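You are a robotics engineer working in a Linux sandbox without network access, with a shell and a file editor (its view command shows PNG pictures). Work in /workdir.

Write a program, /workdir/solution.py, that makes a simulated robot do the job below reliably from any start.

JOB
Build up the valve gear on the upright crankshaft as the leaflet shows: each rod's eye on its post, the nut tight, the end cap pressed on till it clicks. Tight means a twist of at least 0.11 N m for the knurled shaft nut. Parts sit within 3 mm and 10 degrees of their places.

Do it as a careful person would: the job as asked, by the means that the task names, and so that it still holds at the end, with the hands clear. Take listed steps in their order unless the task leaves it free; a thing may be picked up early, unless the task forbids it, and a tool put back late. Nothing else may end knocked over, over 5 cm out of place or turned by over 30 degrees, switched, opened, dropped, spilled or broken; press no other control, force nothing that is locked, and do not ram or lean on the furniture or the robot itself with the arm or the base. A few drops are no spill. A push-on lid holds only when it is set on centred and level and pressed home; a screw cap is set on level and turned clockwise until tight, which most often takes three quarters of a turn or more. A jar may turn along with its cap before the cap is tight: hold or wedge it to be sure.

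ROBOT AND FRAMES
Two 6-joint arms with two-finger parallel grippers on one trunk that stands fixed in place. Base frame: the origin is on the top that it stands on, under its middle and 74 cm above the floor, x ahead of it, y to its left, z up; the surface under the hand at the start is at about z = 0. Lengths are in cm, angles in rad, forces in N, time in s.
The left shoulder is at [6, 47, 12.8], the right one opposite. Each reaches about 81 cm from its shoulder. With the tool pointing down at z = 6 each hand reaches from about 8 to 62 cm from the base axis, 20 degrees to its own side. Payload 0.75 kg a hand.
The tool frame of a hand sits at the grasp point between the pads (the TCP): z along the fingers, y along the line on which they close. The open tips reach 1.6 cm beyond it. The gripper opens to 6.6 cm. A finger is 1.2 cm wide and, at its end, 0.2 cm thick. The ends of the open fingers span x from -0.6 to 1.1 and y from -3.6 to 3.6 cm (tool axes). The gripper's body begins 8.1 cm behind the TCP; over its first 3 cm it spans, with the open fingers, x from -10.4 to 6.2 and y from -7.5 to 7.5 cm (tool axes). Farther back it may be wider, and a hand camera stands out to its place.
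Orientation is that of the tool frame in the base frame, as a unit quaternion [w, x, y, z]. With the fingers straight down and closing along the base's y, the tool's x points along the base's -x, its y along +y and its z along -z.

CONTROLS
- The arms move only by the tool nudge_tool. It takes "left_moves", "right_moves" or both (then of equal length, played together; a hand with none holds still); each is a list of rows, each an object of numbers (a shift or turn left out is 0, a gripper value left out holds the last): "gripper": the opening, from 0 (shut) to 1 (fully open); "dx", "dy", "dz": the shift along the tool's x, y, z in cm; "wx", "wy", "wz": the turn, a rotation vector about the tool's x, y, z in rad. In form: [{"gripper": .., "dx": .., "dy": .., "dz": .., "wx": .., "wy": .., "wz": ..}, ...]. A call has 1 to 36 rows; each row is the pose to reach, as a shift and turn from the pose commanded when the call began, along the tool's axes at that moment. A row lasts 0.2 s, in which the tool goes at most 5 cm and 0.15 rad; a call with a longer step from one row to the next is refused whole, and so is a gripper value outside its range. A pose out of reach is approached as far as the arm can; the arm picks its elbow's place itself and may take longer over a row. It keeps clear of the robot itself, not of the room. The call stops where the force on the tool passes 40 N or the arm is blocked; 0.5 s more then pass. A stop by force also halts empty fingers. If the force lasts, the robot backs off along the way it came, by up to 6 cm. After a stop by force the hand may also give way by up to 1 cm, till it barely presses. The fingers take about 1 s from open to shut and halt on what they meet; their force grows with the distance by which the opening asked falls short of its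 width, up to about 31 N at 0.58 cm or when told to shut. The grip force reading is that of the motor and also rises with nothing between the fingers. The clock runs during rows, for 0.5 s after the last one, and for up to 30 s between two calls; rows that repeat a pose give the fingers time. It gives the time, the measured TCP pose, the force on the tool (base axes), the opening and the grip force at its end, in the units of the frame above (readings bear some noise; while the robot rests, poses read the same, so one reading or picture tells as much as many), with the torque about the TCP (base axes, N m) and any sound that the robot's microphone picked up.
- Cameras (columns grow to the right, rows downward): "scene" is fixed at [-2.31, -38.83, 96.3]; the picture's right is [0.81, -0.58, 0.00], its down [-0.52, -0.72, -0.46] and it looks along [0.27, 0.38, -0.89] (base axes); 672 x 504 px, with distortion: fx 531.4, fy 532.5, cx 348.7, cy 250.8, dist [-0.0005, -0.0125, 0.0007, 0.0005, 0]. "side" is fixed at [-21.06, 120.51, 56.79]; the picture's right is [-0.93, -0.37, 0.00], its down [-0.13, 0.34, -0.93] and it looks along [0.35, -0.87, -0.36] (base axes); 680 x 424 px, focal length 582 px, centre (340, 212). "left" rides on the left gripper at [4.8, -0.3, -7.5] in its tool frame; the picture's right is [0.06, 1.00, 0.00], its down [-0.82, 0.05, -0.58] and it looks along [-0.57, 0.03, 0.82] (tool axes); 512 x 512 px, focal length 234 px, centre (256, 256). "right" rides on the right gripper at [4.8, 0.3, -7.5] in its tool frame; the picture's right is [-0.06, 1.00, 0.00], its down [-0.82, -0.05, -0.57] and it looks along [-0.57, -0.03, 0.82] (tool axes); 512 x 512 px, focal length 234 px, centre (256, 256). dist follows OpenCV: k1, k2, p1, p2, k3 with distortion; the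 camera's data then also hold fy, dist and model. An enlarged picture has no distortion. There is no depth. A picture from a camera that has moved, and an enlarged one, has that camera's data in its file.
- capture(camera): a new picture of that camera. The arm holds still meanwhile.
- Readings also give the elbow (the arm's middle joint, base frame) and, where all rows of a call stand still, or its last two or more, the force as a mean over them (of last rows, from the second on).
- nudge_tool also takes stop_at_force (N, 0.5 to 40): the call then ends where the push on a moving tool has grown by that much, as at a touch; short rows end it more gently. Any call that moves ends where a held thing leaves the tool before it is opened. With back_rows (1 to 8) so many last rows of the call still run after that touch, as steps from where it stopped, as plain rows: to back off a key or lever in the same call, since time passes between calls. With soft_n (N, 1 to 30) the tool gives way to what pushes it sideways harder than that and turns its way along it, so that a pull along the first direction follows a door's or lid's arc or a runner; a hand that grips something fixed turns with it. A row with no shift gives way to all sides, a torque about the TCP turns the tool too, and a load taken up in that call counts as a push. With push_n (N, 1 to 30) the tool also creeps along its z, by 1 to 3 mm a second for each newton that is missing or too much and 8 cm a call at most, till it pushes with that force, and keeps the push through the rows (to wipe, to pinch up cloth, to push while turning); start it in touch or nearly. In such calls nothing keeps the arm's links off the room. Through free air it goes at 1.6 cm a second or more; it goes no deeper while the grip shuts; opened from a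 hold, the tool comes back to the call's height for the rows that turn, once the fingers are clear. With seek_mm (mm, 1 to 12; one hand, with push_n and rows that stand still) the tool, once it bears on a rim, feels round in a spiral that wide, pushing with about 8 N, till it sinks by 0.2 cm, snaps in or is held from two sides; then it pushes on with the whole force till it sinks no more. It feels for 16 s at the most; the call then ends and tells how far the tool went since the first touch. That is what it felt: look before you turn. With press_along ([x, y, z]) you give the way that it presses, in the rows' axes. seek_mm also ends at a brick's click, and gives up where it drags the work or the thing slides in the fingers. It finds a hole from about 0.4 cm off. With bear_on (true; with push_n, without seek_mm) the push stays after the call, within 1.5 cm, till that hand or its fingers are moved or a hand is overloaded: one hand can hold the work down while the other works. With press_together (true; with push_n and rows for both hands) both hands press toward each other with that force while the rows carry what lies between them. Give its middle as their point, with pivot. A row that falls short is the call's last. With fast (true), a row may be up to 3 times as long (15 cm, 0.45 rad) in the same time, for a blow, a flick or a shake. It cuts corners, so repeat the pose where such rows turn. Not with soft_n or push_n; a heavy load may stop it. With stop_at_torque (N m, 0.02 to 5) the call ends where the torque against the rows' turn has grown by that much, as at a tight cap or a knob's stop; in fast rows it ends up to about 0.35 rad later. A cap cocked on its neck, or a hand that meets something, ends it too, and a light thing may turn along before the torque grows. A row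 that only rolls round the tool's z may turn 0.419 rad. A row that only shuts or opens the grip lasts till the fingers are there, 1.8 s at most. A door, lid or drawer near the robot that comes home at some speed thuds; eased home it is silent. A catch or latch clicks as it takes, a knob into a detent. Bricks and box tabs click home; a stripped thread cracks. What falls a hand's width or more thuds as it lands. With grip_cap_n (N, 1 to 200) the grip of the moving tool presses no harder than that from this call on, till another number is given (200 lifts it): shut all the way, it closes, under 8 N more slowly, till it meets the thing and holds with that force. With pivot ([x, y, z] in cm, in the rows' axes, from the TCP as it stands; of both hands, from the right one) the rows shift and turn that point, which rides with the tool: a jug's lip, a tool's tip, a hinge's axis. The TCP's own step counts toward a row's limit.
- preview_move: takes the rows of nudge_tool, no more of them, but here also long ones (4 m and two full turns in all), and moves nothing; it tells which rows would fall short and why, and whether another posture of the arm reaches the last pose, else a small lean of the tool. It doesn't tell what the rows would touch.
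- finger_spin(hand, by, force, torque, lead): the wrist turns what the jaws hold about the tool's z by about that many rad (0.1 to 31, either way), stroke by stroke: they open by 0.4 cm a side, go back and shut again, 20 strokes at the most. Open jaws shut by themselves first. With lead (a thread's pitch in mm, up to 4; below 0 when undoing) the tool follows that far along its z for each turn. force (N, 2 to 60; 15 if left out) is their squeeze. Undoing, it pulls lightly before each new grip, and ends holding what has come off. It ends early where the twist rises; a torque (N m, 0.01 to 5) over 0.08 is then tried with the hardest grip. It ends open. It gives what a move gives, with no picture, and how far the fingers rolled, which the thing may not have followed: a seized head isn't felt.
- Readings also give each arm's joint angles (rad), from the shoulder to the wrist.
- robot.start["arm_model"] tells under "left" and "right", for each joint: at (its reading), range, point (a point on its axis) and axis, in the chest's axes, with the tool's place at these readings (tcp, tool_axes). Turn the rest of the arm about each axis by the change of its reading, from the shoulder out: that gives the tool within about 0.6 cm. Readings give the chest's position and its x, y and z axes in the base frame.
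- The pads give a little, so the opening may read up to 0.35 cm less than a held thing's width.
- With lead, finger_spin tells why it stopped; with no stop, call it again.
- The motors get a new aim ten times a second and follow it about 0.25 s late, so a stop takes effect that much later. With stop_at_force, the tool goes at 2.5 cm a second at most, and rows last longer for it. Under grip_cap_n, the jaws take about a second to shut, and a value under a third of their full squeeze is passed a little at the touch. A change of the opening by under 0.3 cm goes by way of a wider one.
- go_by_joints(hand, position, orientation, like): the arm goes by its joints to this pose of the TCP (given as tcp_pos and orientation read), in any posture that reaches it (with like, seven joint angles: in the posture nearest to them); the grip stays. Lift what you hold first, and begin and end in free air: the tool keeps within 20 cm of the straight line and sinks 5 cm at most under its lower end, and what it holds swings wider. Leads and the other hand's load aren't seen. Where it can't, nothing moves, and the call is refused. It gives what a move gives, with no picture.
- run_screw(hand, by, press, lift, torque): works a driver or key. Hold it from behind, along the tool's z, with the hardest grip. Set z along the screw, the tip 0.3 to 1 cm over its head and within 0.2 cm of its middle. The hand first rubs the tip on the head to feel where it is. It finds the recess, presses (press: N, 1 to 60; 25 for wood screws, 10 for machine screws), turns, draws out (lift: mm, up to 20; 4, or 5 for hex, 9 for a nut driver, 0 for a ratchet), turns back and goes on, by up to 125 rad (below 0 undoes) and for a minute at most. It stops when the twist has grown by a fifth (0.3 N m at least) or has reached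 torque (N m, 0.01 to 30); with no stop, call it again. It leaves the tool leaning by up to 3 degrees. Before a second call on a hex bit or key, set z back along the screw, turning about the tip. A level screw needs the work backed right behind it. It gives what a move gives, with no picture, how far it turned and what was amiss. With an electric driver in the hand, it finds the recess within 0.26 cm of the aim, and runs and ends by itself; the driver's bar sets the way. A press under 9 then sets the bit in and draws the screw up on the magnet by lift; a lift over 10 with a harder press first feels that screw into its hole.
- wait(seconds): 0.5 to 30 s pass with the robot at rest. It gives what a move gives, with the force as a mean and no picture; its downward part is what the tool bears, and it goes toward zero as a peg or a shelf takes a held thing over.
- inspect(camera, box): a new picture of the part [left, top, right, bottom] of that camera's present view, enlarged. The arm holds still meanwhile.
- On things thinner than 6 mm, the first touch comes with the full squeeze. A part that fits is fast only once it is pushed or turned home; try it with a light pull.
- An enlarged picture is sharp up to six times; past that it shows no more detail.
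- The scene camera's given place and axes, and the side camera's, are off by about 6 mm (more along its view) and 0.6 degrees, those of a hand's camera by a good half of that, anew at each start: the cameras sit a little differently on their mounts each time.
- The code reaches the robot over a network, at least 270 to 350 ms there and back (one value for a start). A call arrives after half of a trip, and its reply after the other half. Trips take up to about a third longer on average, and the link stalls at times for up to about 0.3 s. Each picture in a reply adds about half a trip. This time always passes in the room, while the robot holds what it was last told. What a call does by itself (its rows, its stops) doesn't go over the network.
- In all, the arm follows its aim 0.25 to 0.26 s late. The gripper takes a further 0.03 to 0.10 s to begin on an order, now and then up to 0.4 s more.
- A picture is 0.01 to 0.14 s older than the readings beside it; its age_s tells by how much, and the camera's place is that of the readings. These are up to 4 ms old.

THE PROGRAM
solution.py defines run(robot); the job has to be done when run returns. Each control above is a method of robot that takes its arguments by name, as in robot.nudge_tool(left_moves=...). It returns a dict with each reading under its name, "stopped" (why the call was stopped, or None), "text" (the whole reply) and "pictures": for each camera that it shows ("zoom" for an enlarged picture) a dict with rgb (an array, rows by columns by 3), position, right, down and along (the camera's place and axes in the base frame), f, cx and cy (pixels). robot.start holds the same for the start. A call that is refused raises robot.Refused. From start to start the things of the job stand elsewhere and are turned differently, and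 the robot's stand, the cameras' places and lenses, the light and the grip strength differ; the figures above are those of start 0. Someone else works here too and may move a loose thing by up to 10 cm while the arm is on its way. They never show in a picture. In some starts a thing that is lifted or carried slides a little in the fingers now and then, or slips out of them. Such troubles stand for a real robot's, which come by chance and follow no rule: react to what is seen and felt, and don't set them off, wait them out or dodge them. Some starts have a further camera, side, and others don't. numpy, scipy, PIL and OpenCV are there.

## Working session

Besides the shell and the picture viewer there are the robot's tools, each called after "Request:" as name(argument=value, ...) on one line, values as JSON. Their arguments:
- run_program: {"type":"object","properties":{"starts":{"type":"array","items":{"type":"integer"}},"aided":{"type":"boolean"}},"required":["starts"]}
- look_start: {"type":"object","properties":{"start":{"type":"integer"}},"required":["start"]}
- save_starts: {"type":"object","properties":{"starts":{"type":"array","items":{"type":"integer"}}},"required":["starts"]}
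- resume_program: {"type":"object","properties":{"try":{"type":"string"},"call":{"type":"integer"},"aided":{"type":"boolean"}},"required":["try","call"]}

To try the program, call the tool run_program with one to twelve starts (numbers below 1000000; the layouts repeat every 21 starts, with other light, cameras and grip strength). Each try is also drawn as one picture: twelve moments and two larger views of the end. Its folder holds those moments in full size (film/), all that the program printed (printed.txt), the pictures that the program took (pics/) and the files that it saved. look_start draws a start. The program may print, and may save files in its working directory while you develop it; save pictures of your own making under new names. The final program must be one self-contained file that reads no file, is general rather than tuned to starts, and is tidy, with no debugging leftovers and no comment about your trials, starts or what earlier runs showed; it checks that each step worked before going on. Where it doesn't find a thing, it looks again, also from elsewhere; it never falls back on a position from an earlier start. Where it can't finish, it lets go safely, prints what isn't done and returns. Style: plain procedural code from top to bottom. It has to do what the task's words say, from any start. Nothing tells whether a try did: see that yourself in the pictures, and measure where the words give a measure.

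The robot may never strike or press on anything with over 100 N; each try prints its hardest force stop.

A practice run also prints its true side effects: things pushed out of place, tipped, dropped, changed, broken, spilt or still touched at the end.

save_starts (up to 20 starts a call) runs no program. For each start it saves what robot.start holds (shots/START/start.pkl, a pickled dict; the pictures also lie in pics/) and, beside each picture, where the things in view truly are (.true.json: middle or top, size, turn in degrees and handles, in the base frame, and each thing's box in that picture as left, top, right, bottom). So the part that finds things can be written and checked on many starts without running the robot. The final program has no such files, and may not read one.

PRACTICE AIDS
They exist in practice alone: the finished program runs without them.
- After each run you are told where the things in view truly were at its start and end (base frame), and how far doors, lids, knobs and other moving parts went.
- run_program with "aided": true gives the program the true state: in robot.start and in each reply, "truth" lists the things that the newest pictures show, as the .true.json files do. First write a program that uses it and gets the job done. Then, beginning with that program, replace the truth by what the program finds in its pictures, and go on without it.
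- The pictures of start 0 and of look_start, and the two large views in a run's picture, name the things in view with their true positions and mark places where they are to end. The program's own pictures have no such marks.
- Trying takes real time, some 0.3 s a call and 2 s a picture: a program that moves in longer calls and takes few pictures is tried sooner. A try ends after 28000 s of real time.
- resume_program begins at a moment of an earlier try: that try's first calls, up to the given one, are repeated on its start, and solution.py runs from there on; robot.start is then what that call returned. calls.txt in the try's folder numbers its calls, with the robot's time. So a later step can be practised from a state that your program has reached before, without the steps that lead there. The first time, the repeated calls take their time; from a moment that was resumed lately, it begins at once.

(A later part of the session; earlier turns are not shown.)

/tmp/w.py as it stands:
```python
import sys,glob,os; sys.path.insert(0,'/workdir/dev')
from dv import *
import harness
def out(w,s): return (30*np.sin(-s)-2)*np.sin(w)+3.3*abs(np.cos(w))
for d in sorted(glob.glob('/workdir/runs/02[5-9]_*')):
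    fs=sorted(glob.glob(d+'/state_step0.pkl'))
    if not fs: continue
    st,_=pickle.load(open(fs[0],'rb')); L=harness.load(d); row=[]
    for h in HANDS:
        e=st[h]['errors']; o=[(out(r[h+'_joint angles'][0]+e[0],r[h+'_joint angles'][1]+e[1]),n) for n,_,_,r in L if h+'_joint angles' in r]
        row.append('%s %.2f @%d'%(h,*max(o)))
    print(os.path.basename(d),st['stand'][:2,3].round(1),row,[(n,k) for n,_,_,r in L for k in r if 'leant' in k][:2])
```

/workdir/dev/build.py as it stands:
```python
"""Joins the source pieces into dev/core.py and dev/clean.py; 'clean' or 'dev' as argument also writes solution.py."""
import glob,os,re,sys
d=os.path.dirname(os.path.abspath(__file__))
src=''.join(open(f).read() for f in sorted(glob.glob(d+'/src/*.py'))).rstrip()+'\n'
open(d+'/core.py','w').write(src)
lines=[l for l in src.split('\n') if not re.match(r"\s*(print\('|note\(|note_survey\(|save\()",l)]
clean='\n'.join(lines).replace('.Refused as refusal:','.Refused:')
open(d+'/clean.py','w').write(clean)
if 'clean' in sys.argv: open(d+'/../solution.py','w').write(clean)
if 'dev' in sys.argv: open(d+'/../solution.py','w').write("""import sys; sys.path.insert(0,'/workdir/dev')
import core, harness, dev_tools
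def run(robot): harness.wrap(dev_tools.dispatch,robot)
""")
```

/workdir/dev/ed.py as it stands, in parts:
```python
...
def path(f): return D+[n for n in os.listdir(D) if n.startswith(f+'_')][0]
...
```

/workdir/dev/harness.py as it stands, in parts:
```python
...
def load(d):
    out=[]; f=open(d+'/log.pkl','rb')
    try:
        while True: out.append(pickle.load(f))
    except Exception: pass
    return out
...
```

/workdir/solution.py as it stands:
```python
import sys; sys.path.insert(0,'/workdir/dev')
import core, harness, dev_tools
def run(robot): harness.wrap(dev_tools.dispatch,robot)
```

Request:
run_program(starts=[80,82,83,84,85,86,87,89,92,95,97,202])

```text
start 80: the program ran to its end; ended at 1084 s after 570 calls; force stops 0; side effects: none; picture: runs/033_start80/film.png
truly, at the start (base frame, cm): bronze bearing bush middle [40.9, 16.9, 0.6], turned -74.0 degrees; bright eccentric sheave middle [18.8, 17.1, 0.6], turned 90.0 degrees; bronze strap rod middle [24.7, 37.5, 0.9], turned -88.0 degrees; black eccentric sheave middle [45.5, 0.4, 0.6], turned -129.0 degrees; bronze strap rod middle [33.9, 38.7, 0.9], turned 75.0 degrees; flanged steel collar middle [45.3, 7.2, 0.6], turned -102.0 degrees; brass pump sheave middle [13.9, -3.6, 0.6], turned 94.0 degrees; green pump rod middle [58.5, 22.4, 0.5], turned 30.0 degrees; flanged steel collar middle [13.5, -22.7, 0.6], turned 162.0 degrees; solid flywheel middle [31.8, -32.0, 0.7], turned -90.0 degrees; black drive coupling middle [16.4, 9.0, 0.5], turned 153.0 degrees; knurled shaft nut middle [27.0, -14.2, 1.0], turned -80.0 degrees; domed end cap middle [19.9, 0.7, 0.8], turned 48.0 degrees; crankshaft stand middle [30.5, 9.5, 9.8], turned -90.0 degrees; shallow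 grey tray middle [35.0, -16.5, 0.7], turned -90.0 degrees; shallow red tray middle [31.8, 34.6, 0.7], turned -88.0 degrees
truly, at the end (base frame, cm): bronze bearing bush middle [29.0, 9.5, 8.6], turned -65.0 degrees; bright eccentric sheave middle [29.0, 9.9, 9.8], turned -93.0 degrees; bronze strap rod middle [29.0, 12.9, 9.9], turned 90.0 degrees; black eccentric sheave middle [29.0, 9.1, 11.0], turned -89.0 degrees; bronze strap rod middle [29.0, 6.0, 11.1], turned -90.0 degrees; flanged steel collar middle [29.0, 9.5, 14.5], turned -109.0 degrees; brass pump sheave middle [29.4, 9.5, 13.3], turned -91.0 degrees; green pump rod middle [31.8, 9.5, 13.4], turned 0.0 degrees; flanged steel collar middle [29.0, 9.5, 12.2], turned 86.0 degrees; solid flywheel middle [29.0, 9.5, 15.7], turned -92.0 degrees; black drive coupling middle [29.0, 9.5, 16.9], turned -90.0 degrees; knurled shaft nut middle [29.0, 9.5, 18.1], turned -170.0 degrees; domed end cap middle [29.0, 9.5, 19.7], turned 45.0 degrees; shallow red tray middle [31.8, 34.6, 0.7], turned -88.0 degrees; yellow duster middle [56.2, 42.4, 1.9], its own corners [[65.4, 48.7, 1.5], [64.7, 38.0, 0.3], [45.4, 36.5, 0.5], [60.3, 52.5, 1.5]], 30% lying open; blue sock middle [40.0, 56.9, 0.3], its own corners (two of the hem, then the upper outer ends) [[21.9, 61.3, 0.6], [39.4, 48.5, 0.2], [59.4, 58.4, 0.3], [55.7, 65.0, 0.6]], the middle of its top edge [37.2, 58.1, 0.2], 100% lying open
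wall 2020 cpu 121

start 82: the program ran to its end; ended at 1172 s after 611 calls; force stops 0; side effects: none; picture: runs/033_start82/film.png
truly, at the start (base frame, cm): bronze bearing bush middle [48.2, 11.4, 0.6], turned 52.0 degrees; bright eccentric sheave middle [43.1, 28.3, 1.1], turned 4.0 degrees; bronze strap rod middle [28.8, 36.6, 0.9], turned -161.0 degrees; black eccentric sheave middle [16.5, 22.5, 0.6], turned -47.0 degrees; bronze strap rod middle [58.0, 22.1, 0.5], turned 62.0 degrees; flanged steel collar middle [43.0, -36.7, 0.6], turned -144.0 degrees; brass pump sheave middle [42.8, 1.4, 0.6], turned -18.0 degrees; green pump rod middle [41.6, 39.0, 1.0], turned -89.0 degrees; flanged steel collar middle [49.1, 17.7, 0.6], turned 81.0 degrees; solid flywheel middle [44.0, -20.9, 1.1], turned 25.0 degrees; black drive coupling middle [12.2, -9.8, 0.5], turned 99.0 degrees; knurled shaft nut middle [44.7, -5.7, 1.0], turned -127.0 degrees; domed end cap middle [31.4, -35.6, 0.8], turned -30.0 degrees; crankshaft stand middle [30.5, 9.5, 9.8], turned -90.0 degrees; shallow grey tray middle [36.8, -14.7, 0.7], turned -91.0 degrees; shallow red tray middle [34.7, 34.9, 0.7], turned -89.0 degrees
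truly, at the end (base frame, cm): bronze bearing bush middle [29.0, 9.5, 8.6], turned -36.0 degrees; bright eccentric sheave middle [29.0, 9.9, 9.8], turned -90.0 degrees; bronze strap rod middle [29.0, 12.9, 9.9], turned 90.0 degrees; black eccentric sheave middle [29.0, 9.1, 11.0], turned -90.0 degrees; bronze strap rod middle [29.0, 6.0, 11.1], turned -90.0 degrees; flanged steel collar middle [29.0, 9.5, 12.2], turned -101.0 degrees; brass pump sheave middle [29.4, 9.5, 13.3], turned -91.0 degrees; green pump rod middle [31.7, 9.5, 13.4], turned 0.0 degrees; flanged steel collar middle [29.0, 9.5, 14.5], turned 39.0 degrees; solid flywheel middle [29.0, 9.5, 15.7], turned -90.0 degrees; black drive coupling middle [29.0, 9.5, 16.9], turned -90.0 degrees; knurled shaft nut middle [29.0, 9.5, 18.1], turned -145.0 degrees; domed end cap middle [29.0, 9.5, 19.7], turned -35.0 degrees; shallow red tray middle [34.7, 34.9, 0.8], turned -89.0 degrees; yellow duster middle [56.2, 42.5, 1.9], its own corners [[65.4, 48.7, 1.5], [64.6, 38.0, 0.3], [45.4, 36.5, 0.7], [60.3, 52.5, 1.5]], 31% lying open; blue sock middle [40.0, 57.0, 0.3], its own corners (two of the hem, then the upper outer ends) [[21.9, 61.3, 0.6], [39.3, 48.5, 0.2], [59.4, 58.4, 0.3], [55.6, 65.0, 0.6]], the middle of its top edge [37.2, 58.1, 0.2], 100% lying open
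wall 2120 cpu 139

start 83: the program ran to its end; ended at 1069 s after 583 calls; force stops 0; side effects: none; picture: runs/033_start83/film.png
truly, at the start (base frame, cm): bronze bearing bush middle [37.3, 30.1, 1.1], turned 14.0 degrees; bright eccentric sheave middle [40.2, 41.3, 1.1], turned 164.0 degrees; bronze strap rod middle [12.3, 25.6, 0.5], turned 77.0 degrees; black eccentric sheave middle [16.8, 11.0, 0.6], turned -120.0 degrees; bronze strap rod middle [31.1, 41.8, 0.9], turned -141.0 degrees; flanged steel collar middle [25.4, -9.9, 1.0], turned 111.0 degrees; brass pump sheave middle [30.1, -19.8, 1.0], turned -163.0 degrees; green pump rod middle [45.6, 17.5, 0.5], turned 159.0 degrees; flanged steel collar middle [42.0, 5.2, 0.6], turned 83.0 degrees; solid flywheel middle [37.5, -24.4, 1.1], turned -139.0 degrees; black drive coupling middle [24.8, -31.5, 0.5], turned -113.0 degrees; knurled shaft nut middle [43.4, -11.1, 1.0], turned 63.0 degrees; domed end cap middle [17.8, -5.5, 0.8], turned -87.0 degrees; crankshaft stand middle [30.5, 9.5, 9.8], turned -90.0 degrees; shallow grey tray middle [34.2, -18.3, 0.7], turned -93.0 degrees; valve gear leaflet middle [60.7, -9.2, 13.3], turned -93.0 degrees
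truly, at the end (base frame, cm): bronze bearing bush middle [29.0, 9.5, 8.6], turned 44.0 degrees; bright eccentric sheave middle [29.0, 9.9, 9.8], turned -90.0 degrees; bronze strap rod middle [29.0, 6.0, 11.1], turned -90.0 degrees; black eccentric sheave middle [29.0, 9.1, 11.0], turned -91.0 degrees; bronze strap rod middle [29.0, 12.9, 9.9], turned 90.0 degrees; flanged steel collar middle [29.0, 9.5, 14.5], turned 54.0 degrees; brass pump sheave middle [29.4, 9.5, 13.3], turned -89.0 degrees; green pump rod middle [31.8, 9.5, 13.4], turned 0.0 degrees; flanged steel collar middle [29.0, 9.5, 12.2], turned 74.0 degrees; solid flywheel middle [29.0, 9.5, 15.7], turned -89.0 degrees; black drive coupling middle [29.0, 9.5, 16.9], turned -90.0 degrees; knurled shaft nut middle [29.0, 9.5, 18.1], turned -96.0 degrees; domed end cap middle [29.0, 9.5, 19.7], turned -93.0 degrees; shallow red tray middle [35.0, 35.5, 0.7], turned -90.0 degrees; yellow duster middle [56.2, 42.4, 1.9], its own corners [[65.4, 48.7, 1.5], [64.7, 38.0, 0.3], [45.4, 36.5, 0.6], [60.3, 52.4, 1.5]], 30% lying open; shallow grey tray middle [34.2, -18.3, 0.7], turned -93.0 degrees
wall 2010 cpu 112

start 84: the program ran to its end; ended at 1104 s after 575 calls; force stops 0; side effects: none; picture: runs/033_start84/film.png
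truly, at the start (base frame, cm): bronze bearing bush middle [20.5, 36.0, 0.6], turned -38.0 degrees; bright eccentric sheave middle [44.0, 5.9, 0.6], turned 143.0 degrees; bronze strap rod middle [56.5, 24.0, 0.5], turned 31.0 degrees; black eccentric sheave middle [26.9, 26.6, 1.0], turned -104.0 degrees; bronze strap rod middle [34.8, 42.4, 0.9], turned -96.0 degrees; flanged steel collar middle [47.2, 15.4, 0.6], turned 73.0 degrees; brass pump sheave middle [47.4, -31.8, 0.6], turned 73.0 degrees; green pump rod middle [42.0, 39.4, 0.9], turned -90.0 degrees; flanged steel collar middle [13.4, -2.5, 0.6], turned 62.0 degrees; solid flywheel middle [17.7, -25.8, 0.7], turned -89.0 degrees; black drive coupling middle [49.0, -0.4, 0.5], turned 126.0 degrees; knurled shaft nut middle [25.4, -10.0, 1.0], turned -91.0 degrees; domed end cap middle [39.9, -17.4, 1.2], turned -143.0 degrees; shallow grey tray middle [35.0, -16.5, 0.7], turned -90.0 degrees; crankshaft stand middle [30.5, 9.5, 9.8], turned -90.0 degrees; valve gear leaflet middle [62.8, -7.6, 13.3], turned -91.0 degrees
truly, at the end (base frame, cm): bronze bearing bush middle [29.0, 9.5, 8.6], turned -138.0 degrees; bright eccentric sheave middle [29.0, 9.9, 9.8], turned -89.0 degrees; bronze strap rod middle [29.0, 6.0, 11.1], turned -90.0 degrees; black eccentric sheave middle [29.0, 9.1, 11.0], turned -90.0 degrees; bronze strap rod middle [29.0, 12.9, 9.9], turned 90.0 degrees; flanged steel collar middle [29.0, 9.5, 12.2], turned -10.0 degrees; brass pump sheave middle [29.4, 9.5, 13.3], turned -90.0 degrees; green pump rod middle [31.7, 9.5, 13.4], turned 0.0 degrees; solid flywheel middle [29.0, 9.5, 15.7], turned -90.0 degrees; black drive coupling middle [29.0, 9.5, 16.9], turned -90.0 degrees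; knurled shaft nut middle [29.0, 9.5, 18.1], turned 135.0 degrees; domed end cap middle [29.0, 9.5, 19.7], turned 56.0 degrees; shallow red tray middle [35.0, 35.5, 0.7], turned -90.0 degrees; yellow duster middle [56.2, 42.5, 1.9], its own corners [[65.4, 48.7, 1.5], [64.6, 38.0, 0.3], [45.4, 36.5, 0.6], [60.3, 52.5, 1.5]], 30% lying open; blue sock middle [40.0, 57.0, 0.3], its own corners (two of the hem, then the upper outer ends) [[21.9, 61.3, 0.6], [39.3, 48.5, 0.2], [59.4, 58.4, 0.3], [55.6, 65.0, 0.6]], the middle of its top edge [37.2, 58.1, 0.2], 100% lying open; shallow grey tray middle [35.0, -16.5, 0.7], turned -90.0 degrees
wall 2081 cpu 100

start 85: the program ran to its end; ended at 1158 s after 624 calls; force stops 0; side effects: none; picture: runs/033_start85/film.png
truly, at the start (base frame, cm): bronze bearing bush middle [53.9, 15.4, 0.6], turned 16.0 degrees; bright eccentric sheave middle [15.1, 24.7, 0.6], turned -87.0 degrees; bronze strap rod middle [31.7, 21.6, 0.9], turned -25.0 degrees; black eccentric sheave middle [47.8, 9.7, 0.6], turned -19.0 degrees; bronze strap rod middle [35.0, 33.7, 0.9], turned -90.0 degrees; flanged steel collar middle [14.6, -33.2, 0.6], turned -149.0 degrees; brass pump sheave middle [28.7, -11.7, 1.0], turned 71.0 degrees; green pump rod middle [42.0, 34.4, 0.9], turned -90.0 degrees; flanged steel collar middle [44.4, 2.3, 0.6], turned -114.0 degrees; solid flywheel middle [42.1, -39.5, 0.7], turned -123.0 degrees; black drive coupling middle [43.6, -12.4, 0.9], turned -72.0 degrees; knurled shaft nut middle [18.6, -2.5, 0.6], turned -101.0 degrees; domed end cap middle [48.5, -15.8, 0.8], turned -169.0 degrees; crankshaft stand middle [30.5, 4.5, 9.8], turned -90.0 degrees; shallow grey tray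 middle [35.0, -21.5, 0.7], turned -90.0 degrees; shallow red tray middle [35.0, 30.5, 0.7], turned -90.0 degrees
truly, at the end (base frame, cm): bronze bearing bush middle [29.0, 4.5, 8.6], turned 37.0 degrees; bright eccentric sheave middle [29.0, 4.9, 9.8], turned -91.0 degrees; bronze strap rod middle [29.0, 7.9, 9.9], turned 90.0 degrees; black eccentric sheave middle [29.0, 4.1, 11.0], turned -89.0 degrees; bronze strap rod middle [29.0, 1.0, 11.1], turned -90.0 degrees; flanged steel collar middle [29.0, 4.5, 12.2], turned -127.0 degrees; brass pump sheave middle [29.4, 4.5, 13.3], turned -90.0 degrees; green pump rod middle [31.8, 4.5, 13.4], turned 0.0 degrees; flanged steel collar middle [29.0, 4.5, 14.5], turned -140.0 degrees; solid flywheel middle [29.0, 4.5, 15.7], turned -91.0 degrees; black drive coupling middle [29.0, 4.5, 16.9], turned -90.0 degrees; knurled shaft nut middle [29.0, 4.5, 18.1], turned -31.0 degrees; domed end cap middle [29.0, 4.5, 19.7], turned 151.0 degrees; shallow red tray middle [35.0, 30.5, 0.7], turned -90.0 degrees; yellow duster middle [56.2, 37.4, 1.9], its own corners [[65.4, 43.7, 1.5], [64.7, 33.0, 0.3], [45.4, 31.5, 0.6], [60.3, 47.4, 1.5]], 30% lying open; blue sock middle [40.0, 51.9, 0.3], its own corners (two of the hem, then the upper outer ends) [[21.9, 56.3, 0.6], [39.4, 43.5, 0.2], [59.4, 53.4, 0.3], [55.7, 60.0, 0.6]], the middle of its top edge [37.2, 53.1, 0.2], 100% lying open
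wall 2147 cpu 124

start 86: the program ran to its end; ended at 1117 s after 593 calls; force stops 0; side effects: none; picture: runs/033_start86/film.png
truly, at the start (base frame, cm): bronze bearing bush middle [19.1, 12.9, 0.6], turned 67.0 degrees; bright eccentric sheave middle [42.9, 0.3, 0.6], turned -156.0 degrees; bronze strap rod middle [43.2, 14.7, 0.5], turned -84.0 degrees; black eccentric sheave middle [26.8, 27.0, 1.0], turned 142.0 degrees; bronze strap rod middle [29.7, 37.8, 0.9], turned 23.0 degrees; flanged steel collar middle [28.9, -16.8, 1.0], turned -149.0 degrees; brass pump sheave middle [34.8, -23.8, 1.0], turned 117.0 degrees; green pump rod middle [42.1, 37.6, 0.9], turned -90.0 degrees; flanged steel collar middle [43.9, -24.7, 1.0], turned -69.0 degrees; solid flywheel middle [18.7, 3.8, 0.7], turned -98.0 degrees; black drive coupling middle [36.7, -35.1, 0.5], turned -62.0 degrees; knurled shaft nut middle [11.6, -8.5, 0.6], turned -97.0 degrees; domed end cap middle [17.2, -4.5, 0.8], turned -74.0 degrees; crankshaft stand middle [30.5, 9.5, 9.8], turned -90.0 degrees; shallow grey tray middle [35.0, -16.5, 0.7], turned -90.0 degrees; shallow red tray middle [35.1, 33.7, 0.7], turned -90.0 degrees
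truly, at the end (base frame, cm): bronze bearing bush middle [29.0, 9.5, 8.6], turned 79.0 degrees; bright eccentric sheave middle [29.0, 9.9, 9.8], turned -91.0 degrees; bronze strap rod middle [29.0, 6.1, 11.1], turned -90.0 degrees; black eccentric sheave middle [29.0, 9.1, 11.0], turned -90.0 degrees; bronze strap rod middle [29.0, 12.9, 9.9], turned 90.0 degrees; flanged steel collar middle [29.0, 9.5, 14.5], turned 46.0 degrees; brass pump sheave middle [29.4, 9.5, 13.3], turned -89.0 degrees; green pump rod middle [31.7, 9.5, 13.4], turned 0.0 degrees; flanged steel collar middle [29.0, 9.5, 12.2], turned -108.0 degrees; solid flywheel middle [29.0, 9.5, 15.7], turned -90.0 degrees; black drive coupling middle [29.0, 9.5, 16.9], turned -90.0 degrees; knurled shaft nut middle [29.0, 9.5, 18.1], turned -86.0 degrees; domed end cap middle [29.0, 9.5, 19.7], turned -54.0 degrees; shallow red tray middle [35.1, 33.7, 0.7], turned -90.0 degrees; yellow duster middle [56.2, 42.4, 1.9], its own corners [[65.4, 48.7, 1.5], [64.7, 38.0, 0.3], [45.4, 36.5, 0.6], [60.3, 52.5, 1.5]], 31% lying open; blue sock middle [40.0, 56.9, 0.3], its own corners (two of the hem, then the upper outer ends) [[21.9, 61.3, 0.6], [39.4, 48.5, 0.2], [59.4, 58.4, 0.3], [55.7, 65.0, 0.6]], the middle of its top edge [37.2, 58.1, 0.2], 100% lying open
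wall 2070 cpu 126

start 87: the program ran to its end; ended at 1144 s after 575 calls; force stops 0; side effects: none; picture: runs/033_start87/film.png
truly, at the start (base frame, cm): bronze bearing bush middle [48.0, 16.0, 0.6], turned 158.0 degrees; bright eccentric sheave middle [26.4, 40.9, 1.0], turned -152.0 degrees; bronze strap rod middle [18.6, 27.5, 0.5], turned 172.0 degrees; black eccentric sheave middle [45.8, 7.6, 0.6], turned -36.0 degrees; bronze strap rod middle [35.0, 38.7, 0.9], turned -90.0 degrees; flanged steel collar middle [18.5, 1.1, 0.6], turned -107.0 degrees; brass pump sheave middle [30.0, -30.3, 0.6], turned 105.0 degrees; green pump rod middle [42.0, 39.4, 0.9], turned -90.0 degrees; flanged steel collar middle [46.7, 0.7, 0.6], turned 103.0 degrees; solid flywheel middle [14.8, -19.9, 0.7], turned 0.0 degrees; black drive coupling middle [48.2, -17.1, 0.5], turned -174.0 degrees; knurled shaft nut middle [24.9, -23.6, 1.0], turned 57.0 degrees; domed end cap middle [25.8, -7.0, 1.2], turned -90.0 degrees; crankshaft stand middle [30.5, 9.5, 9.8], turned -90.0 degrees; shallow grey tray middle [35.0, -16.5, 0.7], turned -90.0 degrees; shallow red tray middle [35.0, 35.5, 0.7], turned -90.0 degrees
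truly, at the end (base frame, cm): bronze bearing bush middle [29.0, 9.5, 8.6], turned -145.0 degrees; bright eccentric sheave middle [29.0, 9.9, 9.8], turned -88.0 degrees; bronze strap rod middle [29.0, 12.9, 9.9], turned 90.0 degrees; black eccentric sheave middle [29.0, 9.1, 11.0], turned -92.0 degrees; bronze strap rod middle [29.0, 6.1, 11.1], turned -90.0 degrees; flanged steel collar middle [29.0, 9.5, 12.2], turned -38.0 degrees; brass pump sheave middle [29.4, 9.5, 13.3], turned -90.0 degrees; green pump rod middle [31.7, 9.4, 13.4], turned 0.0 degrees; flanged steel collar middle [29.0, 9.5, 14.5], turned -151.0 degrees; solid flywheel middle [29.0, 9.5, 15.7], turned -90.0 degrees; black drive coupling middle [29.0, 9.5, 16.9], turned -90.0 degrees; knurled shaft nut middle [29.0, 9.5, 18.1], turned -141.0 degrees; domed end cap middle [29.0, 9.5, 19.7], turned -108.0 degrees; shallow red tray middle [35.0, 35.5, 0.7], turned -90.0 degrees; yellow duster middle [56.2, 42.4, 1.9], its own corners [[65.4, 48.7, 1.5], [64.7, 38.0, 0.3], [45.4, 36.5, 0.6], [60.3, 52.4, 1.5]], 30% lying open; blue sock middle [40.0, 56.9, 0.3], its own corners (two of the hem, then the upper outer ends) [[21.9, 61.3, 0.6], [39.4, 48.5, 0.2], [59.4, 58.4, 0.3], [55.7, 65.0, 0.6]], the middle of its top edge [37.2, 58.1, 0.2], 100% lying open
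wall 2232 cpu 150

start 89: the program ran to its end; ended at 1138 s after 601 calls; force stops 0; side effects: none; picture: runs/033_start89/film.png
truly, at the start (base frame, cm): bronze bearing bush middle [42.7, 19.6, 0.6], turned 87.0 degrees; bright eccentric sheave middle [56.3, 20.1, 0.6], turned 88.0 degrees; bronze strap rod middle [27.8, 34.9, 0.9], turned 80.0 degrees; black eccentric sheave middle [18.0, 24.6, 0.6], turned 141.0 degrees; bronze strap rod middle [35.0, 38.7, 0.9], turned -90.0 degrees; flanged steel collar middle [17.2, -21.3, 0.6], turned -116.0 degrees; brass pump sheave middle [46.3, 5.6, 0.6], turned 74.0 degrees; green pump rod middle [42.0, 39.4, 0.9], turned -90.0 degrees; flanged steel collar middle [36.9, -30.7, 0.6], turned -76.0 degrees; solid flywheel middle [44.8, 13.5, 0.7], turned 174.0 degrees; black drive coupling middle [43.4, -19.5, 0.9], turned -11.0 degrees; knurled shaft nut middle [18.7, -35.4, 0.6], turned 1.0 degrees; domed end cap middle [25.4, -21.8, 1.2], turned -160.0 degrees; shallow red tray middle [35.0, 35.5, 0.7], turned -90.0 degrees; shallow grey tray middle [35.0, -16.5, 0.7], turned -90.0 degrees; crankshaft stand middle [30.5, 9.5, 9.8], turned -90.0 degrees
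truly, at the end (base frame, cm): bronze bearing bush middle [29.0, 9.5, 8.6], turned 82.0 degrees; bright eccentric sheave middle [29.0, 9.9, 9.8], turned -91.0 degrees; bronze strap rod middle [29.0, 12.9, 9.9], turned 90.0 degrees; black eccentric sheave middle [29.0, 9.1, 11.0], turned -90.0 degrees; bronze strap rod middle [29.0, 6.0, 11.1], turned -90.0 degrees; flanged steel collar middle [29.0, 9.5, 14.5], turned -42.0 degrees; brass pump sheave middle [29.4, 9.5, 13.3], turned -90.0 degrees; green pump rod middle [31.8, 9.4, 13.4], turned 0.0 degrees; flanged steel collar middle [29.0, 9.5, 12.2], turned 162.0 degrees; solid flywheel middle [29.0, 9.5, 15.7], turned -90.0 degrees; black drive coupling middle [29.0, 9.5, 16.9], turned -90.0 degrees; knurled shaft nut middle [29.0, 9.5, 18.1], turned -76.0 degrees; domed end cap middle [29.0, 9.5, 19.7], turned 174.0 degrees; shallow red tray middle [35.0, 35.5, 0.7], turned -90.0 degrees; yellow duster middle [56.2, 42.4, 1.9], its own corners [[65.4, 48.7, 1.5], [64.7, 38.0, 0.3], [45.4, 36.5, 0.6], [60.3, 52.4, 1.5]], 30% lying open; blue sock middle [40.0, 56.9, 0.3], its own corners (two of the hem, then the upper outer ends) [[21.9, 61.3, 0.6], [39.4, 48.5, 0.2], [59.4, 58.4, 0.3], [55.7, 65.0, 0.6]], the middle of its top edge [37.2, 58.1, 0.2], 100% lying open
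wall 2177 cpu 135

start 92: the program ran to its end; ended at 1093 s after 577 calls; force stops 0; side effects: none; picture: runs/033_start92/film.png
truly, at the start (base frame, cm): bronze bearing bush middle [42.2, 8.5, 0.6], turned -108.0 degrees; bright eccentric sheave middle [14.4, 30.4, 0.6], turned -15.0 degrees; bronze strap rod middle [18.7, 15.8, 0.5], turned 99.0 degrees; black eccentric sheave middle [55.3, 20.8, 0.6], turned -90.0 degrees; bronze strap rod middle [44.2, 16.6, 0.5], turned -92.0 degrees; flanged steel collar middle [35.1, -19.6, 1.0], turned 170.0 degrees; brass pump sheave middle [20.2, -4.1, 0.6], turned 179.0 degrees; green pump rod middle [39.4, 38.2, 0.9], turned 61.0 degrees; flanged steel collar middle [28.0, -16.7, 1.0], turned -97.0 degrees; solid flywheel middle [31.4, -32.0, 0.7], turned 65.0 degrees; black drive coupling middle [46.0, 1.4, 0.5], turned 119.0 degrees; knurled shaft nut middle [41.4, -23.7, 1.0], turned 119.0 degrees; domed end cap middle [13.7, -6.8, 0.8], turned -80.0 degrees; shallow grey tray middle [36.1, -16.2, 0.7], turned -87.0 degrees; crankshaft stand middle [30.5, 9.5, 9.8], turned -90.0 degrees; valve gear leaflet middle [62.1, -9.1, 13.3], turned -89.0 degrees
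truly, at the end (base frame, cm): bronze bearing bush middle [29.0, 9.5, 8.6], turned -126.0 degrees; bright eccentric sheave middle [29.0, 9.9, 9.8], turned -88.0 degrees; bronze strap rod middle [29.0, 6.0, 11.1], turned -89.0 degrees; black eccentric sheave middle [29.0, 9.1, 11.0], turned -92.0 degrees; bronze strap rod middle [29.0, 12.9, 9.9], turned 90.0 degrees; flanged steel collar middle [29.0, 9.5, 12.2], turned 89.0 degrees; brass pump sheave middle [29.4, 9.5, 13.3], turned -91.0 degrees; green pump rod middle [31.8, 9.5, 13.4], turned 0.0 degrees; flanged steel collar middle [29.0, 9.5, 14.5], turned -131.0 degrees; solid flywheel middle [29.0, 9.5, 15.7], turned -90.0 degrees; black drive coupling middle [29.0, 9.5, 16.9], turned -90.0 degrees; knurled shaft nut middle [29.0, 9.5, 18.1], turned -163.0 degrees; domed end cap middle [29.0, 9.5, 19.7], turned -51.0 degrees; shallow red tray middle [35.0, 35.5, 0.7], turned -90.0 degrees; yellow duster middle [56.2, 42.4, 1.9], its own corners [[65.4, 48.7, 1.5], [64.7, 38.0, 0.3], [45.4, 36.5, 0.6], [60.3, 52.4, 1.5]], 30% lying open; blue sock middle [40.0, 56.9, 0.3], its own corners (two of the hem, then the upper outer ends) [[21.9, 61.3, 0.6], [39.4, 48.5, 0.2], [59.4, 58.4, 0.3], [55.7, 65.0, 0.6]], the middle of its top edge [37.2, 58.1, 0.2], 100% lying open
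wall 1999 cpu 97

start 95: the program ran to its end; ended at 1113 s after 593 calls; force stops 0; side effects: none; picture: runs/033_start95/film.png
truly, at the start (base frame, cm): bronze bearing bush middle [36.3, 4.5, 0.6], turned -173.0 degrees; bright eccentric sheave middle [14.0, 18.0, 0.6], turned 174.0 degrees; bronze strap rod middle [13.5, 26.1, 0.5], turned 174.0 degrees; black eccentric sheave middle [53.4, 25.7, 0.6], turned 114.0 degrees; bronze strap rod middle [26.0, 39.2, 0.9], turned 42.0 degrees; flanged steel collar middle [13.8, -23.5, 0.6], turned -124.0 degrees; brass pump sheave middle [13.9, -30.8, 0.6], turned -155.0 degrees; green pump rod middle [38.8, 19.2, 0.5], turned 4.0 degrees; flanged steel collar middle [30.0, -9.1, 1.0], turned -136.0 degrees; solid flywheel middle [37.8, -12.8, 1.1], turned -1.0 degrees; black drive coupling middle [14.8, -2.5, 0.5], turned -161.0 degrees; knurled shaft nut middle [22.5, -19.3, 1.0], turned 48.0 degrees; domed end cap middle [16.4, 3.1, 0.8], turned -21.0 degrees; crankshaft stand middle [25.5, 9.5, 9.8], turned -90.0 degrees; shallow grey tray middle [30.0, -16.5, 0.7], turned -90.0 degrees; valve gear leaflet middle [56.3, -8.8, 13.3], turned -85.0 degrees
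truly, at the end (base frame, cm): bronze bearing bush middle [24.0, 9.5, 8.6], turned -164.0 degrees; bright eccentric sheave middle [24.0, 9.9, 9.8], turned -88.0 degrees; bronze strap rod middle [24.0, 12.9, 9.9], turned 90.0 degrees; black eccentric sheave middle [24.0, 9.1, 11.0], turned -91.0 degrees; bronze strap rod middle [24.0, 6.1, 11.1], turned -90.0 degrees; flanged steel collar middle [24.0, 9.5, 12.2], turned -147.0 degrees; brass pump sheave middle [24.4, 9.5, 13.3], turned -89.0 degrees; green pump rod middle [26.7, 9.4, 13.4], turned 0.0 degrees; flanged steel collar middle [24.0, 9.5, 14.5], turned -24.0 degrees; solid flywheel middle [24.0, 9.5, 15.7], turned -90.0 degrees; black drive coupling middle [24.0, 9.5, 16.9], turned -90.0 degrees; knurled shaft nut middle [24.0, 9.5, 18.1], turned -22.0 degrees; domed end cap middle [24.0, 9.5, 19.7], turned 52.0 degrees; yellow duster middle [51.2, 42.4, 1.9], its own corners [[60.4, 48.7, 1.5], [59.7, 38.0, 0.3], [40.4, 36.5, 0.6], [55.3, 52.4, 1.5]], 30% lying open; shallow red tray middle [30.0, 35.5, 0.7], turned -90.0 degrees; blue sock middle [35.0, 56.9, 0.3], its own corners (two of the hem, then the upper outer ends) [[16.9, 61.3, 0.6], [34.4, 48.5, 0.2], [54.4, 58.4, 0.3], [50.7, 65.0, 0.6]], the middle of its top edge [32.2, 58.1, 0.2], 100% lying open
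wall 2146 cpu 140

start 97: the program ran to its end; ended at 1250 s after 652 calls; force stops 0; side effects: none; picture: runs/033_start97/film.png
truly, at the start (base frame, cm): bronze bearing bush middle [55.1, 18.9, 0.6], turned -55.0 degrees; bright eccentric sheave middle [21.2, 43.2, 0.6], turned 11.0 degrees; bronze strap rod middle [19.3, 33.5, 0.5], turned -88.0 degrees; black eccentric sheave middle [34.7, 25.6, 1.0], turned 2.0 degrees; bronze strap rod middle [35.0, 38.7, 0.9], turned -90.0 degrees; flanged steel collar middle [43.8, -0.1, 0.6], turned -117.0 degrees; brass pump sheave middle [40.2, -32.4, 0.6], turned 70.0 degrees; green pump rod middle [44.1, 10.7, 0.5], turned 71.0 degrees; flanged steel collar middle [28.2, -17.9, 1.0], turned 85.0 degrees; solid flywheel middle [40.8, -17.3, 1.1], turned -90.0 degrees; black drive coupling middle [43.7, -26.4, 0.9], turned 128.0 degrees; knurled shaft nut middle [19.9, -35.5, 0.6], turned -23.0 degrees; domed end cap middle [38.2, -26.9, 1.2], turned 26.0 degrees; crankshaft stand middle [30.5, 9.5, 9.8], turned -90.0 degrees; shallow grey tray middle [35.0, -16.5, 0.7], turned -90.0 degrees; shallow red tray middle [35.0, 35.5, 0.7], turned -90.0 degrees
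truly, at the end (base frame, cm): bronze bearing bush middle [29.0, 9.5, 8.6], turned -72.0 degrees; bright eccentric sheave middle [29.0, 9.9, 9.8], turned -90.0 degrees; bronze strap rod middle [29.0, 6.1, 11.1], turned -90.0 degrees; black eccentric sheave middle [29.0, 9.1, 11.0], turned -91.0 degrees; bronze strap rod middle [29.0, 12.9, 9.9], turned 90.0 degrees; flanged steel collar middle [29.0, 9.5, 12.2], turned 34.0 degrees; brass pump sheave middle [29.4, 9.5, 13.3], turned -89.0 degrees; green pump rod middle [31.7, 9.5, 13.4], turned 0.0 degrees; flanged steel collar middle [29.0, 9.5, 14.5], turned -107.0 degrees; solid flywheel middle [29.0, 9.5, 15.7], turned -90.0 degrees; black drive coupling middle [29.0, 9.5, 16.9], turned -90.0 degrees; knurled shaft nut middle [29.0, 9.5, 18.1], turned 102.0 degrees; domed end cap middle [29.0, 9.5, 19.7], turned 104.0 degrees; shallow red tray middle [35.0, 35.5, 0.7], turned -90.0 degrees; yellow duster middle [56.2, 42.4, 1.9], its own corners [[65.4, 48.7, 1.5], [64.7, 38.0, 0.3], [45.4, 36.5, 0.6], [60.3, 52.4, 1.5]], 30% lying open; blue sock middle [40.0, 56.9, 0.3], its own corners (two of the hem, then the upper outer ends) [[21.9, 61.3, 0.6], [39.4, 48.5, 0.2], [59.4, 58.4, 0.3], [55.7, 65.0, 0.6]], the middle of its top edge [37.2, 58.1, 0.2], 100% lying open
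wall 2242 cpu 162

start 202: the program ran to its end; ended at 285 s after 118 calls; force stops 0; side effects: none; picture: runs/033_start202/film.png
truly, at the start (base frame, cm): bronze bearing bush middle [55.1, 19.0, 0.6], turned -55.0 degrees; bright eccentric sheave middle [21.2, 43.2, 0.6], turned 11.0 degrees; bronze strap rod middle [19.3, 33.5, 0.5], turned -88.0 degrees; black eccentric sheave middle [34.7, 25.6, 1.0], turned 2.0 degrees; bronze strap rod middle [35.0, 38.7, 0.9], turned -90.0 degrees; flanged steel collar middle [43.8, -0.1, 0.6], turned -117.0 degrees; brass pump sheave middle [40.2, -32.4, 0.6], turned 70.0 degrees; green pump rod middle [44.1, 10.8, 0.5], turned 71.0 degrees; flanged steel collar middle [28.2, -17.9, 1.0], turned 85.0 degrees; solid flywheel middle [40.8, -17.3, 1.1], turned -90.0 degrees; black drive coupling middle [43.7, -26.4, 0.9], turned 128.0 degrees; knurled shaft nut middle [19.9, -35.5, 0.6], turned -23.0 degrees; domed end cap middle [38.2, -26.9, 1.2], turned 26.0 degrees; shallow grey tray middle [35.0, -16.5, 0.7], turned -90.0 degrees; crankshaft stand middle [30.5, 9.5, 9.8], turned -90.0 degrees; valve gear leaflet middle [61.2, -12.6, 13.3], turned -88.0 degrees
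truly, at the end (base frame, cm): bronze bearing bush middle [55.1, 19.0, 0.6], turned -55.0 degrees; bright eccentric sheave middle [21.2, 43.2, 0.6], turned 11.0 degrees; bronze strap rod middle [19.3, 33.5, 0.5], turned -88.0 degrees; black eccentric sheave middle [34.7, 25.6, 1.0], turned 2.0 degrees; bronze strap rod middle [35.0, 38.7, 0.9], turned -90.0 degrees; flanged steel collar middle [43.8, -0.1, 0.6], turned -117.0 degrees; brass pump sheave middle [40.2, -32.4, 0.6], turned 70.0 degrees; green pump rod middle [44.1, 10.8, 0.5], turned 71.0 degrees; flanged steel collar middle [28.2, -17.9, 1.0], turned 85.0 degrees; solid flywheel middle [40.8, -17.3, 1.1], turned -90.0 degrees; black drive coupling middle [43.7, -26.4, 0.9], turned 128.0 degrees; knurled shaft nut middle [11.9, -4.3, 0.6], turned 18.0 degrees; domed end cap middle [38.2, -26.9, 1.2], turned 26.0 degrees; shallow red tray middle [35.0, 35.5, 0.7], turned -90.0 degrees; yellow duster middle [56.2, 42.5, 1.9], its own corners [[65.4, 48.7, 1.5], [64.6, 38.0, 0.3], [45.4, 36.5, 0.6], [60.3, 52.5, 1.5]], 30% lying open; blue sock middle [40.0, 57.0, 0.3], its own corners (two of the hem, then the upper outer ends) [[21.9, 61.3, 0.6], [39.3, 48.5, 0.2], [59.4, 58.4, 0.3], [55.6, 65.0, 0.6]], the middle of its top edge [37.2, 58.1, 0.2], 100% lying open
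wall 444 cpu 57
```

```bash
cd /workdir; F='TROUBLE|GONE|UNREACH|MOVED|REFUSED|Not done|not parked|shaft |Traceback|drag|tight |LOST|FETCHED'; for d in runs/033_*; do echo "== $d $(grep -c DONE $d/out.txt)"; grep -E "$F" $d/out.txt | cut -c1-170; done; sed -i 's#02\[5-9\]_#033_#' /tmp/w.py; python3 /tmp/w.py; python3 - <<'E'
import sys,glob; sys.path.insert(0,'/workdir/dev'); import harness
for d in sorted(glob.glob('/workdir/runs/033_*')):
    print(d[-9:],[(n,r['heard']) for n,_,_,r in harness.load(d) if r.get('heard')])
E
```

```text
== runs/033_start202 0
[63] TROUBLE the right arm was stopped: stopped (right hand): the arm was blocked (upper arm on something outside); the commanded pose is now the measured one 6.55 [ 0.73
[66] TROUBLE the right arm was stopped: stopped (right hand): the arm was blocked (upper arm on something outside); the commanded pose is now the measured one 6.3 [ 0.518
[69] TROUBLE the right arm was stopped: the right upper arm leant on something, up to 8 N 6.05 [ 0.233 -0.35   2.554  0.415  1.165 -2.115]
[71] UNREACHABLE nut [ 20.28  -35.16    0.233]
[74] TROUBLE the right arm was stopped: the right upper arm leant on something, up to 29 N 5.8 [ 0.71  -0.206  2.398 -0.05   1.239  0.049]
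[108] FETCHED left
== runs/033_start80 13
[87] GONE bright sheave [19.757 16.98   0.544] 0.8904188829722743
[161] TROUBLE the left arm was stopped: stopped in row 6 (left hand): the held thing left the tool; the commanded pose is now the measured one
[163] LOST black sheave [9.87  6.37  4.849] 0.0 
[544] tight 37.6 [0.   0.04 0.06 0.05 0.01 0.03 0.   0.02 0.04 0.02 0.09 0.19 0.24 0.29] [-0.006 -0.055 17.326]
== runs/033_start82 13
[67] TROUBLE the fingers did not close on the bush
[554] tight 38.3 [ 0.01 -0.01  0.06  0.03  0.03  0.04  0.04  0.03  0.06  0.03  0.05  0.11  0.17  0.09  0.13  0.15  0.18  0.18  0.18] [ 0.086  0.12  17.595]
== runs/033_start83 13
[288] TROUBLE the right arm was stopped: stopped in row 6 (right hand): the held thing left the tool; the commanded pose is now the measured one
[290] LOST collar [ 25.772 -10.291   5.261] 0.0 
[557] tight 37.8 [0.09 0.06 0.06 0.08 0.03 0.03 0.04 0.04 0.1  0.06 0.03 0.12 0.19 0.24 0.2  0.27] [-0.057  0.059 17.615]
== runs/033_start84 13
[532] tight 38.1 [ 0.06 -0.01  0.02  0.02  0.07  0.07  0.03  0.04  0.06  0.02  0.03  0.02  0.12  0.14  0.16  0.18  0.21] [ 0.128  0.023 17.532]
== runs/033_start85 13
[577] tight 37.9 [0.05 0.07 0.06 0.01 0.06 0.05 0.01 0.02 0.03 0.02 0.04 0.18 0.17 0.17 0.21 0.21] [ 0.053 -0.024 17.62 ]
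== runs/033_start86 13
[215] TROUBLE the collar has slipped out of the fingers
[216] TROUBLE the right arm was stopped: stopped in row 1 (right hand): the held thing left the tool; the commanded pose is now the measured one
[218] LOST collar [ 44.028 -24.496   5.106] 0.0 
[240] GONE collar [11.997 -2.002  0.75 ] 2
[321] TROUBLE the left arm was stopped: stopped in row 6 (left hand): the held thing left the tool; the commanded pose is now the measured one
[323] LOST green rod [41.59  40.102  5.775] 0.0 
[566] tight 38.3 [-0.01  0.01  0.05 -0.02  0.02  0.04  0.02  0.03  0.05  0.01  0.02  0.04  0.08  0.21  0.19  0.21  0.27] [-0.005  0.089 17.51 ]
== runs/033_start87 13
[392] TROUBLE the left arm was stopped: stopped in row 6 (left hand): the held thing left the tool; the commanded pose is now the measured one
[394] LOST coupling [13.882  7.861  5.043] 0.0 
[541] tight 37.7 [0.   0.   0.01 0.06 0.04 0.06 0.03 0.04 0.04 0.02 0.09 0.19 0.23 0.26 0.29] [-0.006 -0.049 17.531]
== runs/033_start89 13
[95] TROUBLE the fingers did not close on the bright sheave
[252] TROUBLE the fingers did not close on the brass sheave
[554] tight 38.1 [-0.    0.04  0.03  0.05  0.01 -0.    0.02  0.05  0.05  0.04  0.05  0.05  0.11  0.24  0.29  0.27] [-0.061 -0.137 17.518]
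== runs/033_start92 13
[547] tight 38.0 [ 0.07 -0.01  0.05  0.05  0.05  0.04  0.04  0.07  0.    0.01  0.05  0.06  0.23  0.18  0.21  0.25] [ 0.03   0.089 17.377]
== runs/033_start95 13
[191] GONE collar [ 12.849 -23.58    0.394] 0.9926033718021895
[564] tight 38.0 [0.02 0.02 0.03 0.04 0.01 0.04 0.07 0.03 0.04 0.04 0.05 0.07 0.15 0.2  0.24 0.21] [-0.006 -0.025 17.504]
== runs/033_start97 13
[249] TROUBLE the left arm was stopped: stopped in row 9 (left hand): the held thing left the tool; the commanded pose is now the measured one
[251] LOST brass sheave [16.609  3.284 19.442] 0.0 
[379] TROUBLE the left arm was stopped: stopped in row 11 (left hand): the held thing left the tool; the commanded pose is now the measured one
[381] LOST flywheel [19.429 -0.726 13.061] 0.0 
[607] tight 37.9 [0.03 0.04 0.05 0.06 0.05 0.08 0.07 0.03 0.02 0.   0.05 0.11 0.25 0.27 0.23] [ 0.031 -0.005 17.461]
033_start80 [30.   9.6] ['left 10.48 @7', 'right 4.10 @223'] []
033_start82 [29.3  9.3] ['left 13.32 @6', 'right 3.83 @562'] []
033_start83 [29.3  9.3] ['left 11.67 @174', 'right 2.89 @280'] []
033_start84 [28.7  9.6] ['left 10.01 @61', 'right 3.64 @307'] []
033_start85 [29.4  4.5] ['left 8.97 @57', 'right 3.39 @204'] []
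033_start86 [28.8  9.7] ['left 10.99 @6', 'right 2.95 @16'] []
033_start87 [28.9  9.5] ['left 10.68 @7', 'right 2.89 @280'] []
033_start89 [28.8  9.6] ['left 8.96 @56', 'right 4.68 @425'] []
033_start92 [28.5  9.6] ['left 12.27 @163', 'right 2.92 @335'] []
033_start95 [23.2  9.3] ['left 13.70 @265', 'right 4.80 @194'] []
033_start97 [28.9  9.9] ['left 11.97 @6', 'right 3.90 @471'] []
_start202 []
3_start80 [(566, 'snap')]
3_start82 [(607, 'snap')]
3_start83 [(579, 'snap')]
3_start84 [(571, 'snap')]
3_start85 [(620, 'snap')]
3_start86 [(588, 'snap')]
3_start87 [(571, 'snap')]
3_start89 [(597, 'snap')]
3_start92 [(572, 'snap')]
3_start95 [(588, 'snap')]
3_start97 [(648, 'snap')]
```

```bash
cd /workdir && python3 dev/build.py clean && python3 -m py_compile solution.py && cp solution.py dev/clean_034.py && diff dev/clean_030.py solution.py; grep -nE "print\(|note\(|save\(|open\(|pickle|truth|import " solution.py
```

```text
0a1
> from contextlib import suppress
98a100
> ELBOW_ROOM = {"left": 15.0, "right": 4.9}
171c173
<                        "shut": False, "adrift": False, "bias": np.zeros(3),
---
>                        "shut": False, "adrift": False, "leaning": False, "room": ELBOW_ROOM[hand], "bias": np.zeros(3),
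175c177
<         state[hand].update(aim=state[hand]["q"], first=state[hand]["q"])
---
>         state[hand].update(aim=state[hand]["q"], first=state[hand]["q"], unhindered=state[hand]["q"])
185,186c187,189
<     why = state["reply"]["stopped"] or next((key for key in state["reply"] if "out of reach" in key or "leant on" in key), None)
<     state[hand]["adrift"] = bool(why)
---
>     arm, reply = state[hand], state["reply"]
>     why = reply["stopped"] or next((key for key in reply if "out of reach" in key or "leant on" in key), None)
>     arm.update(adrift=bool(why), leaning=any("leant on" in key for key in reply))
188c191
<         state[hand]["aim"] = relaxed(hand)
---
>         arm["aim"] = relaxed(hand)
189a193
>     arm["unhindered"] = arm["q"]
257a262,271
> def recover_aim(hand):
>     """Takes up the aim afresh after a stop. An arm that leans on something first goes back, and from then on keeps its elbow in."""
>     arm = state[hand]
>     if arm["leaning"]:
>         arm["room"] -= 0.25
>         with suppress(Trouble):
>             swing(hand, arm["unhindered"])
>     swing(hand, arm["q"])
> 
> 
776,777c790,791
<     elbow_out = 30 * np.sin(-shoulder) * np.sin(waist) + 5.5 * abs(np.cos(waist)) + 2 * abs(np.sin(waist))
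<     walls = min(points[:, 1].min() + 53, 2 * (8.6 - elbow_out) + 20 * (hand == "left"))
---
>     elbow_out = (30 * np.sin(-shoulder) - 2) * np.sin(waist) + 3.3 * abs(np.cos(waist))
>     walls = min(points[:, 1].min() + 53, 3 * (state[hand]["room"] - elbow_out))
852c866
<         swing(hand, state[hand]["q"])
---
>         recover_aim(hand)
2034c2048
<         swing(hand, arm["q"])
---
>         recover_aim(hand)
1:from contextlib import suppress
2:from itertools import islice
4:import numpy as np
5:import cv2
6:from numpy.linalg import inv, norm
7:from scipy import fft, ndimage
8:from scipy.spatial import cKDTree
9:from scipy.spatial.transform import Rotation
2180:        print("Not done, because %s: %s." % (trouble, ", ".join(parts_left())))
2188:            print("The %s hand is not parked, because %s." % (hand, trouble))
```

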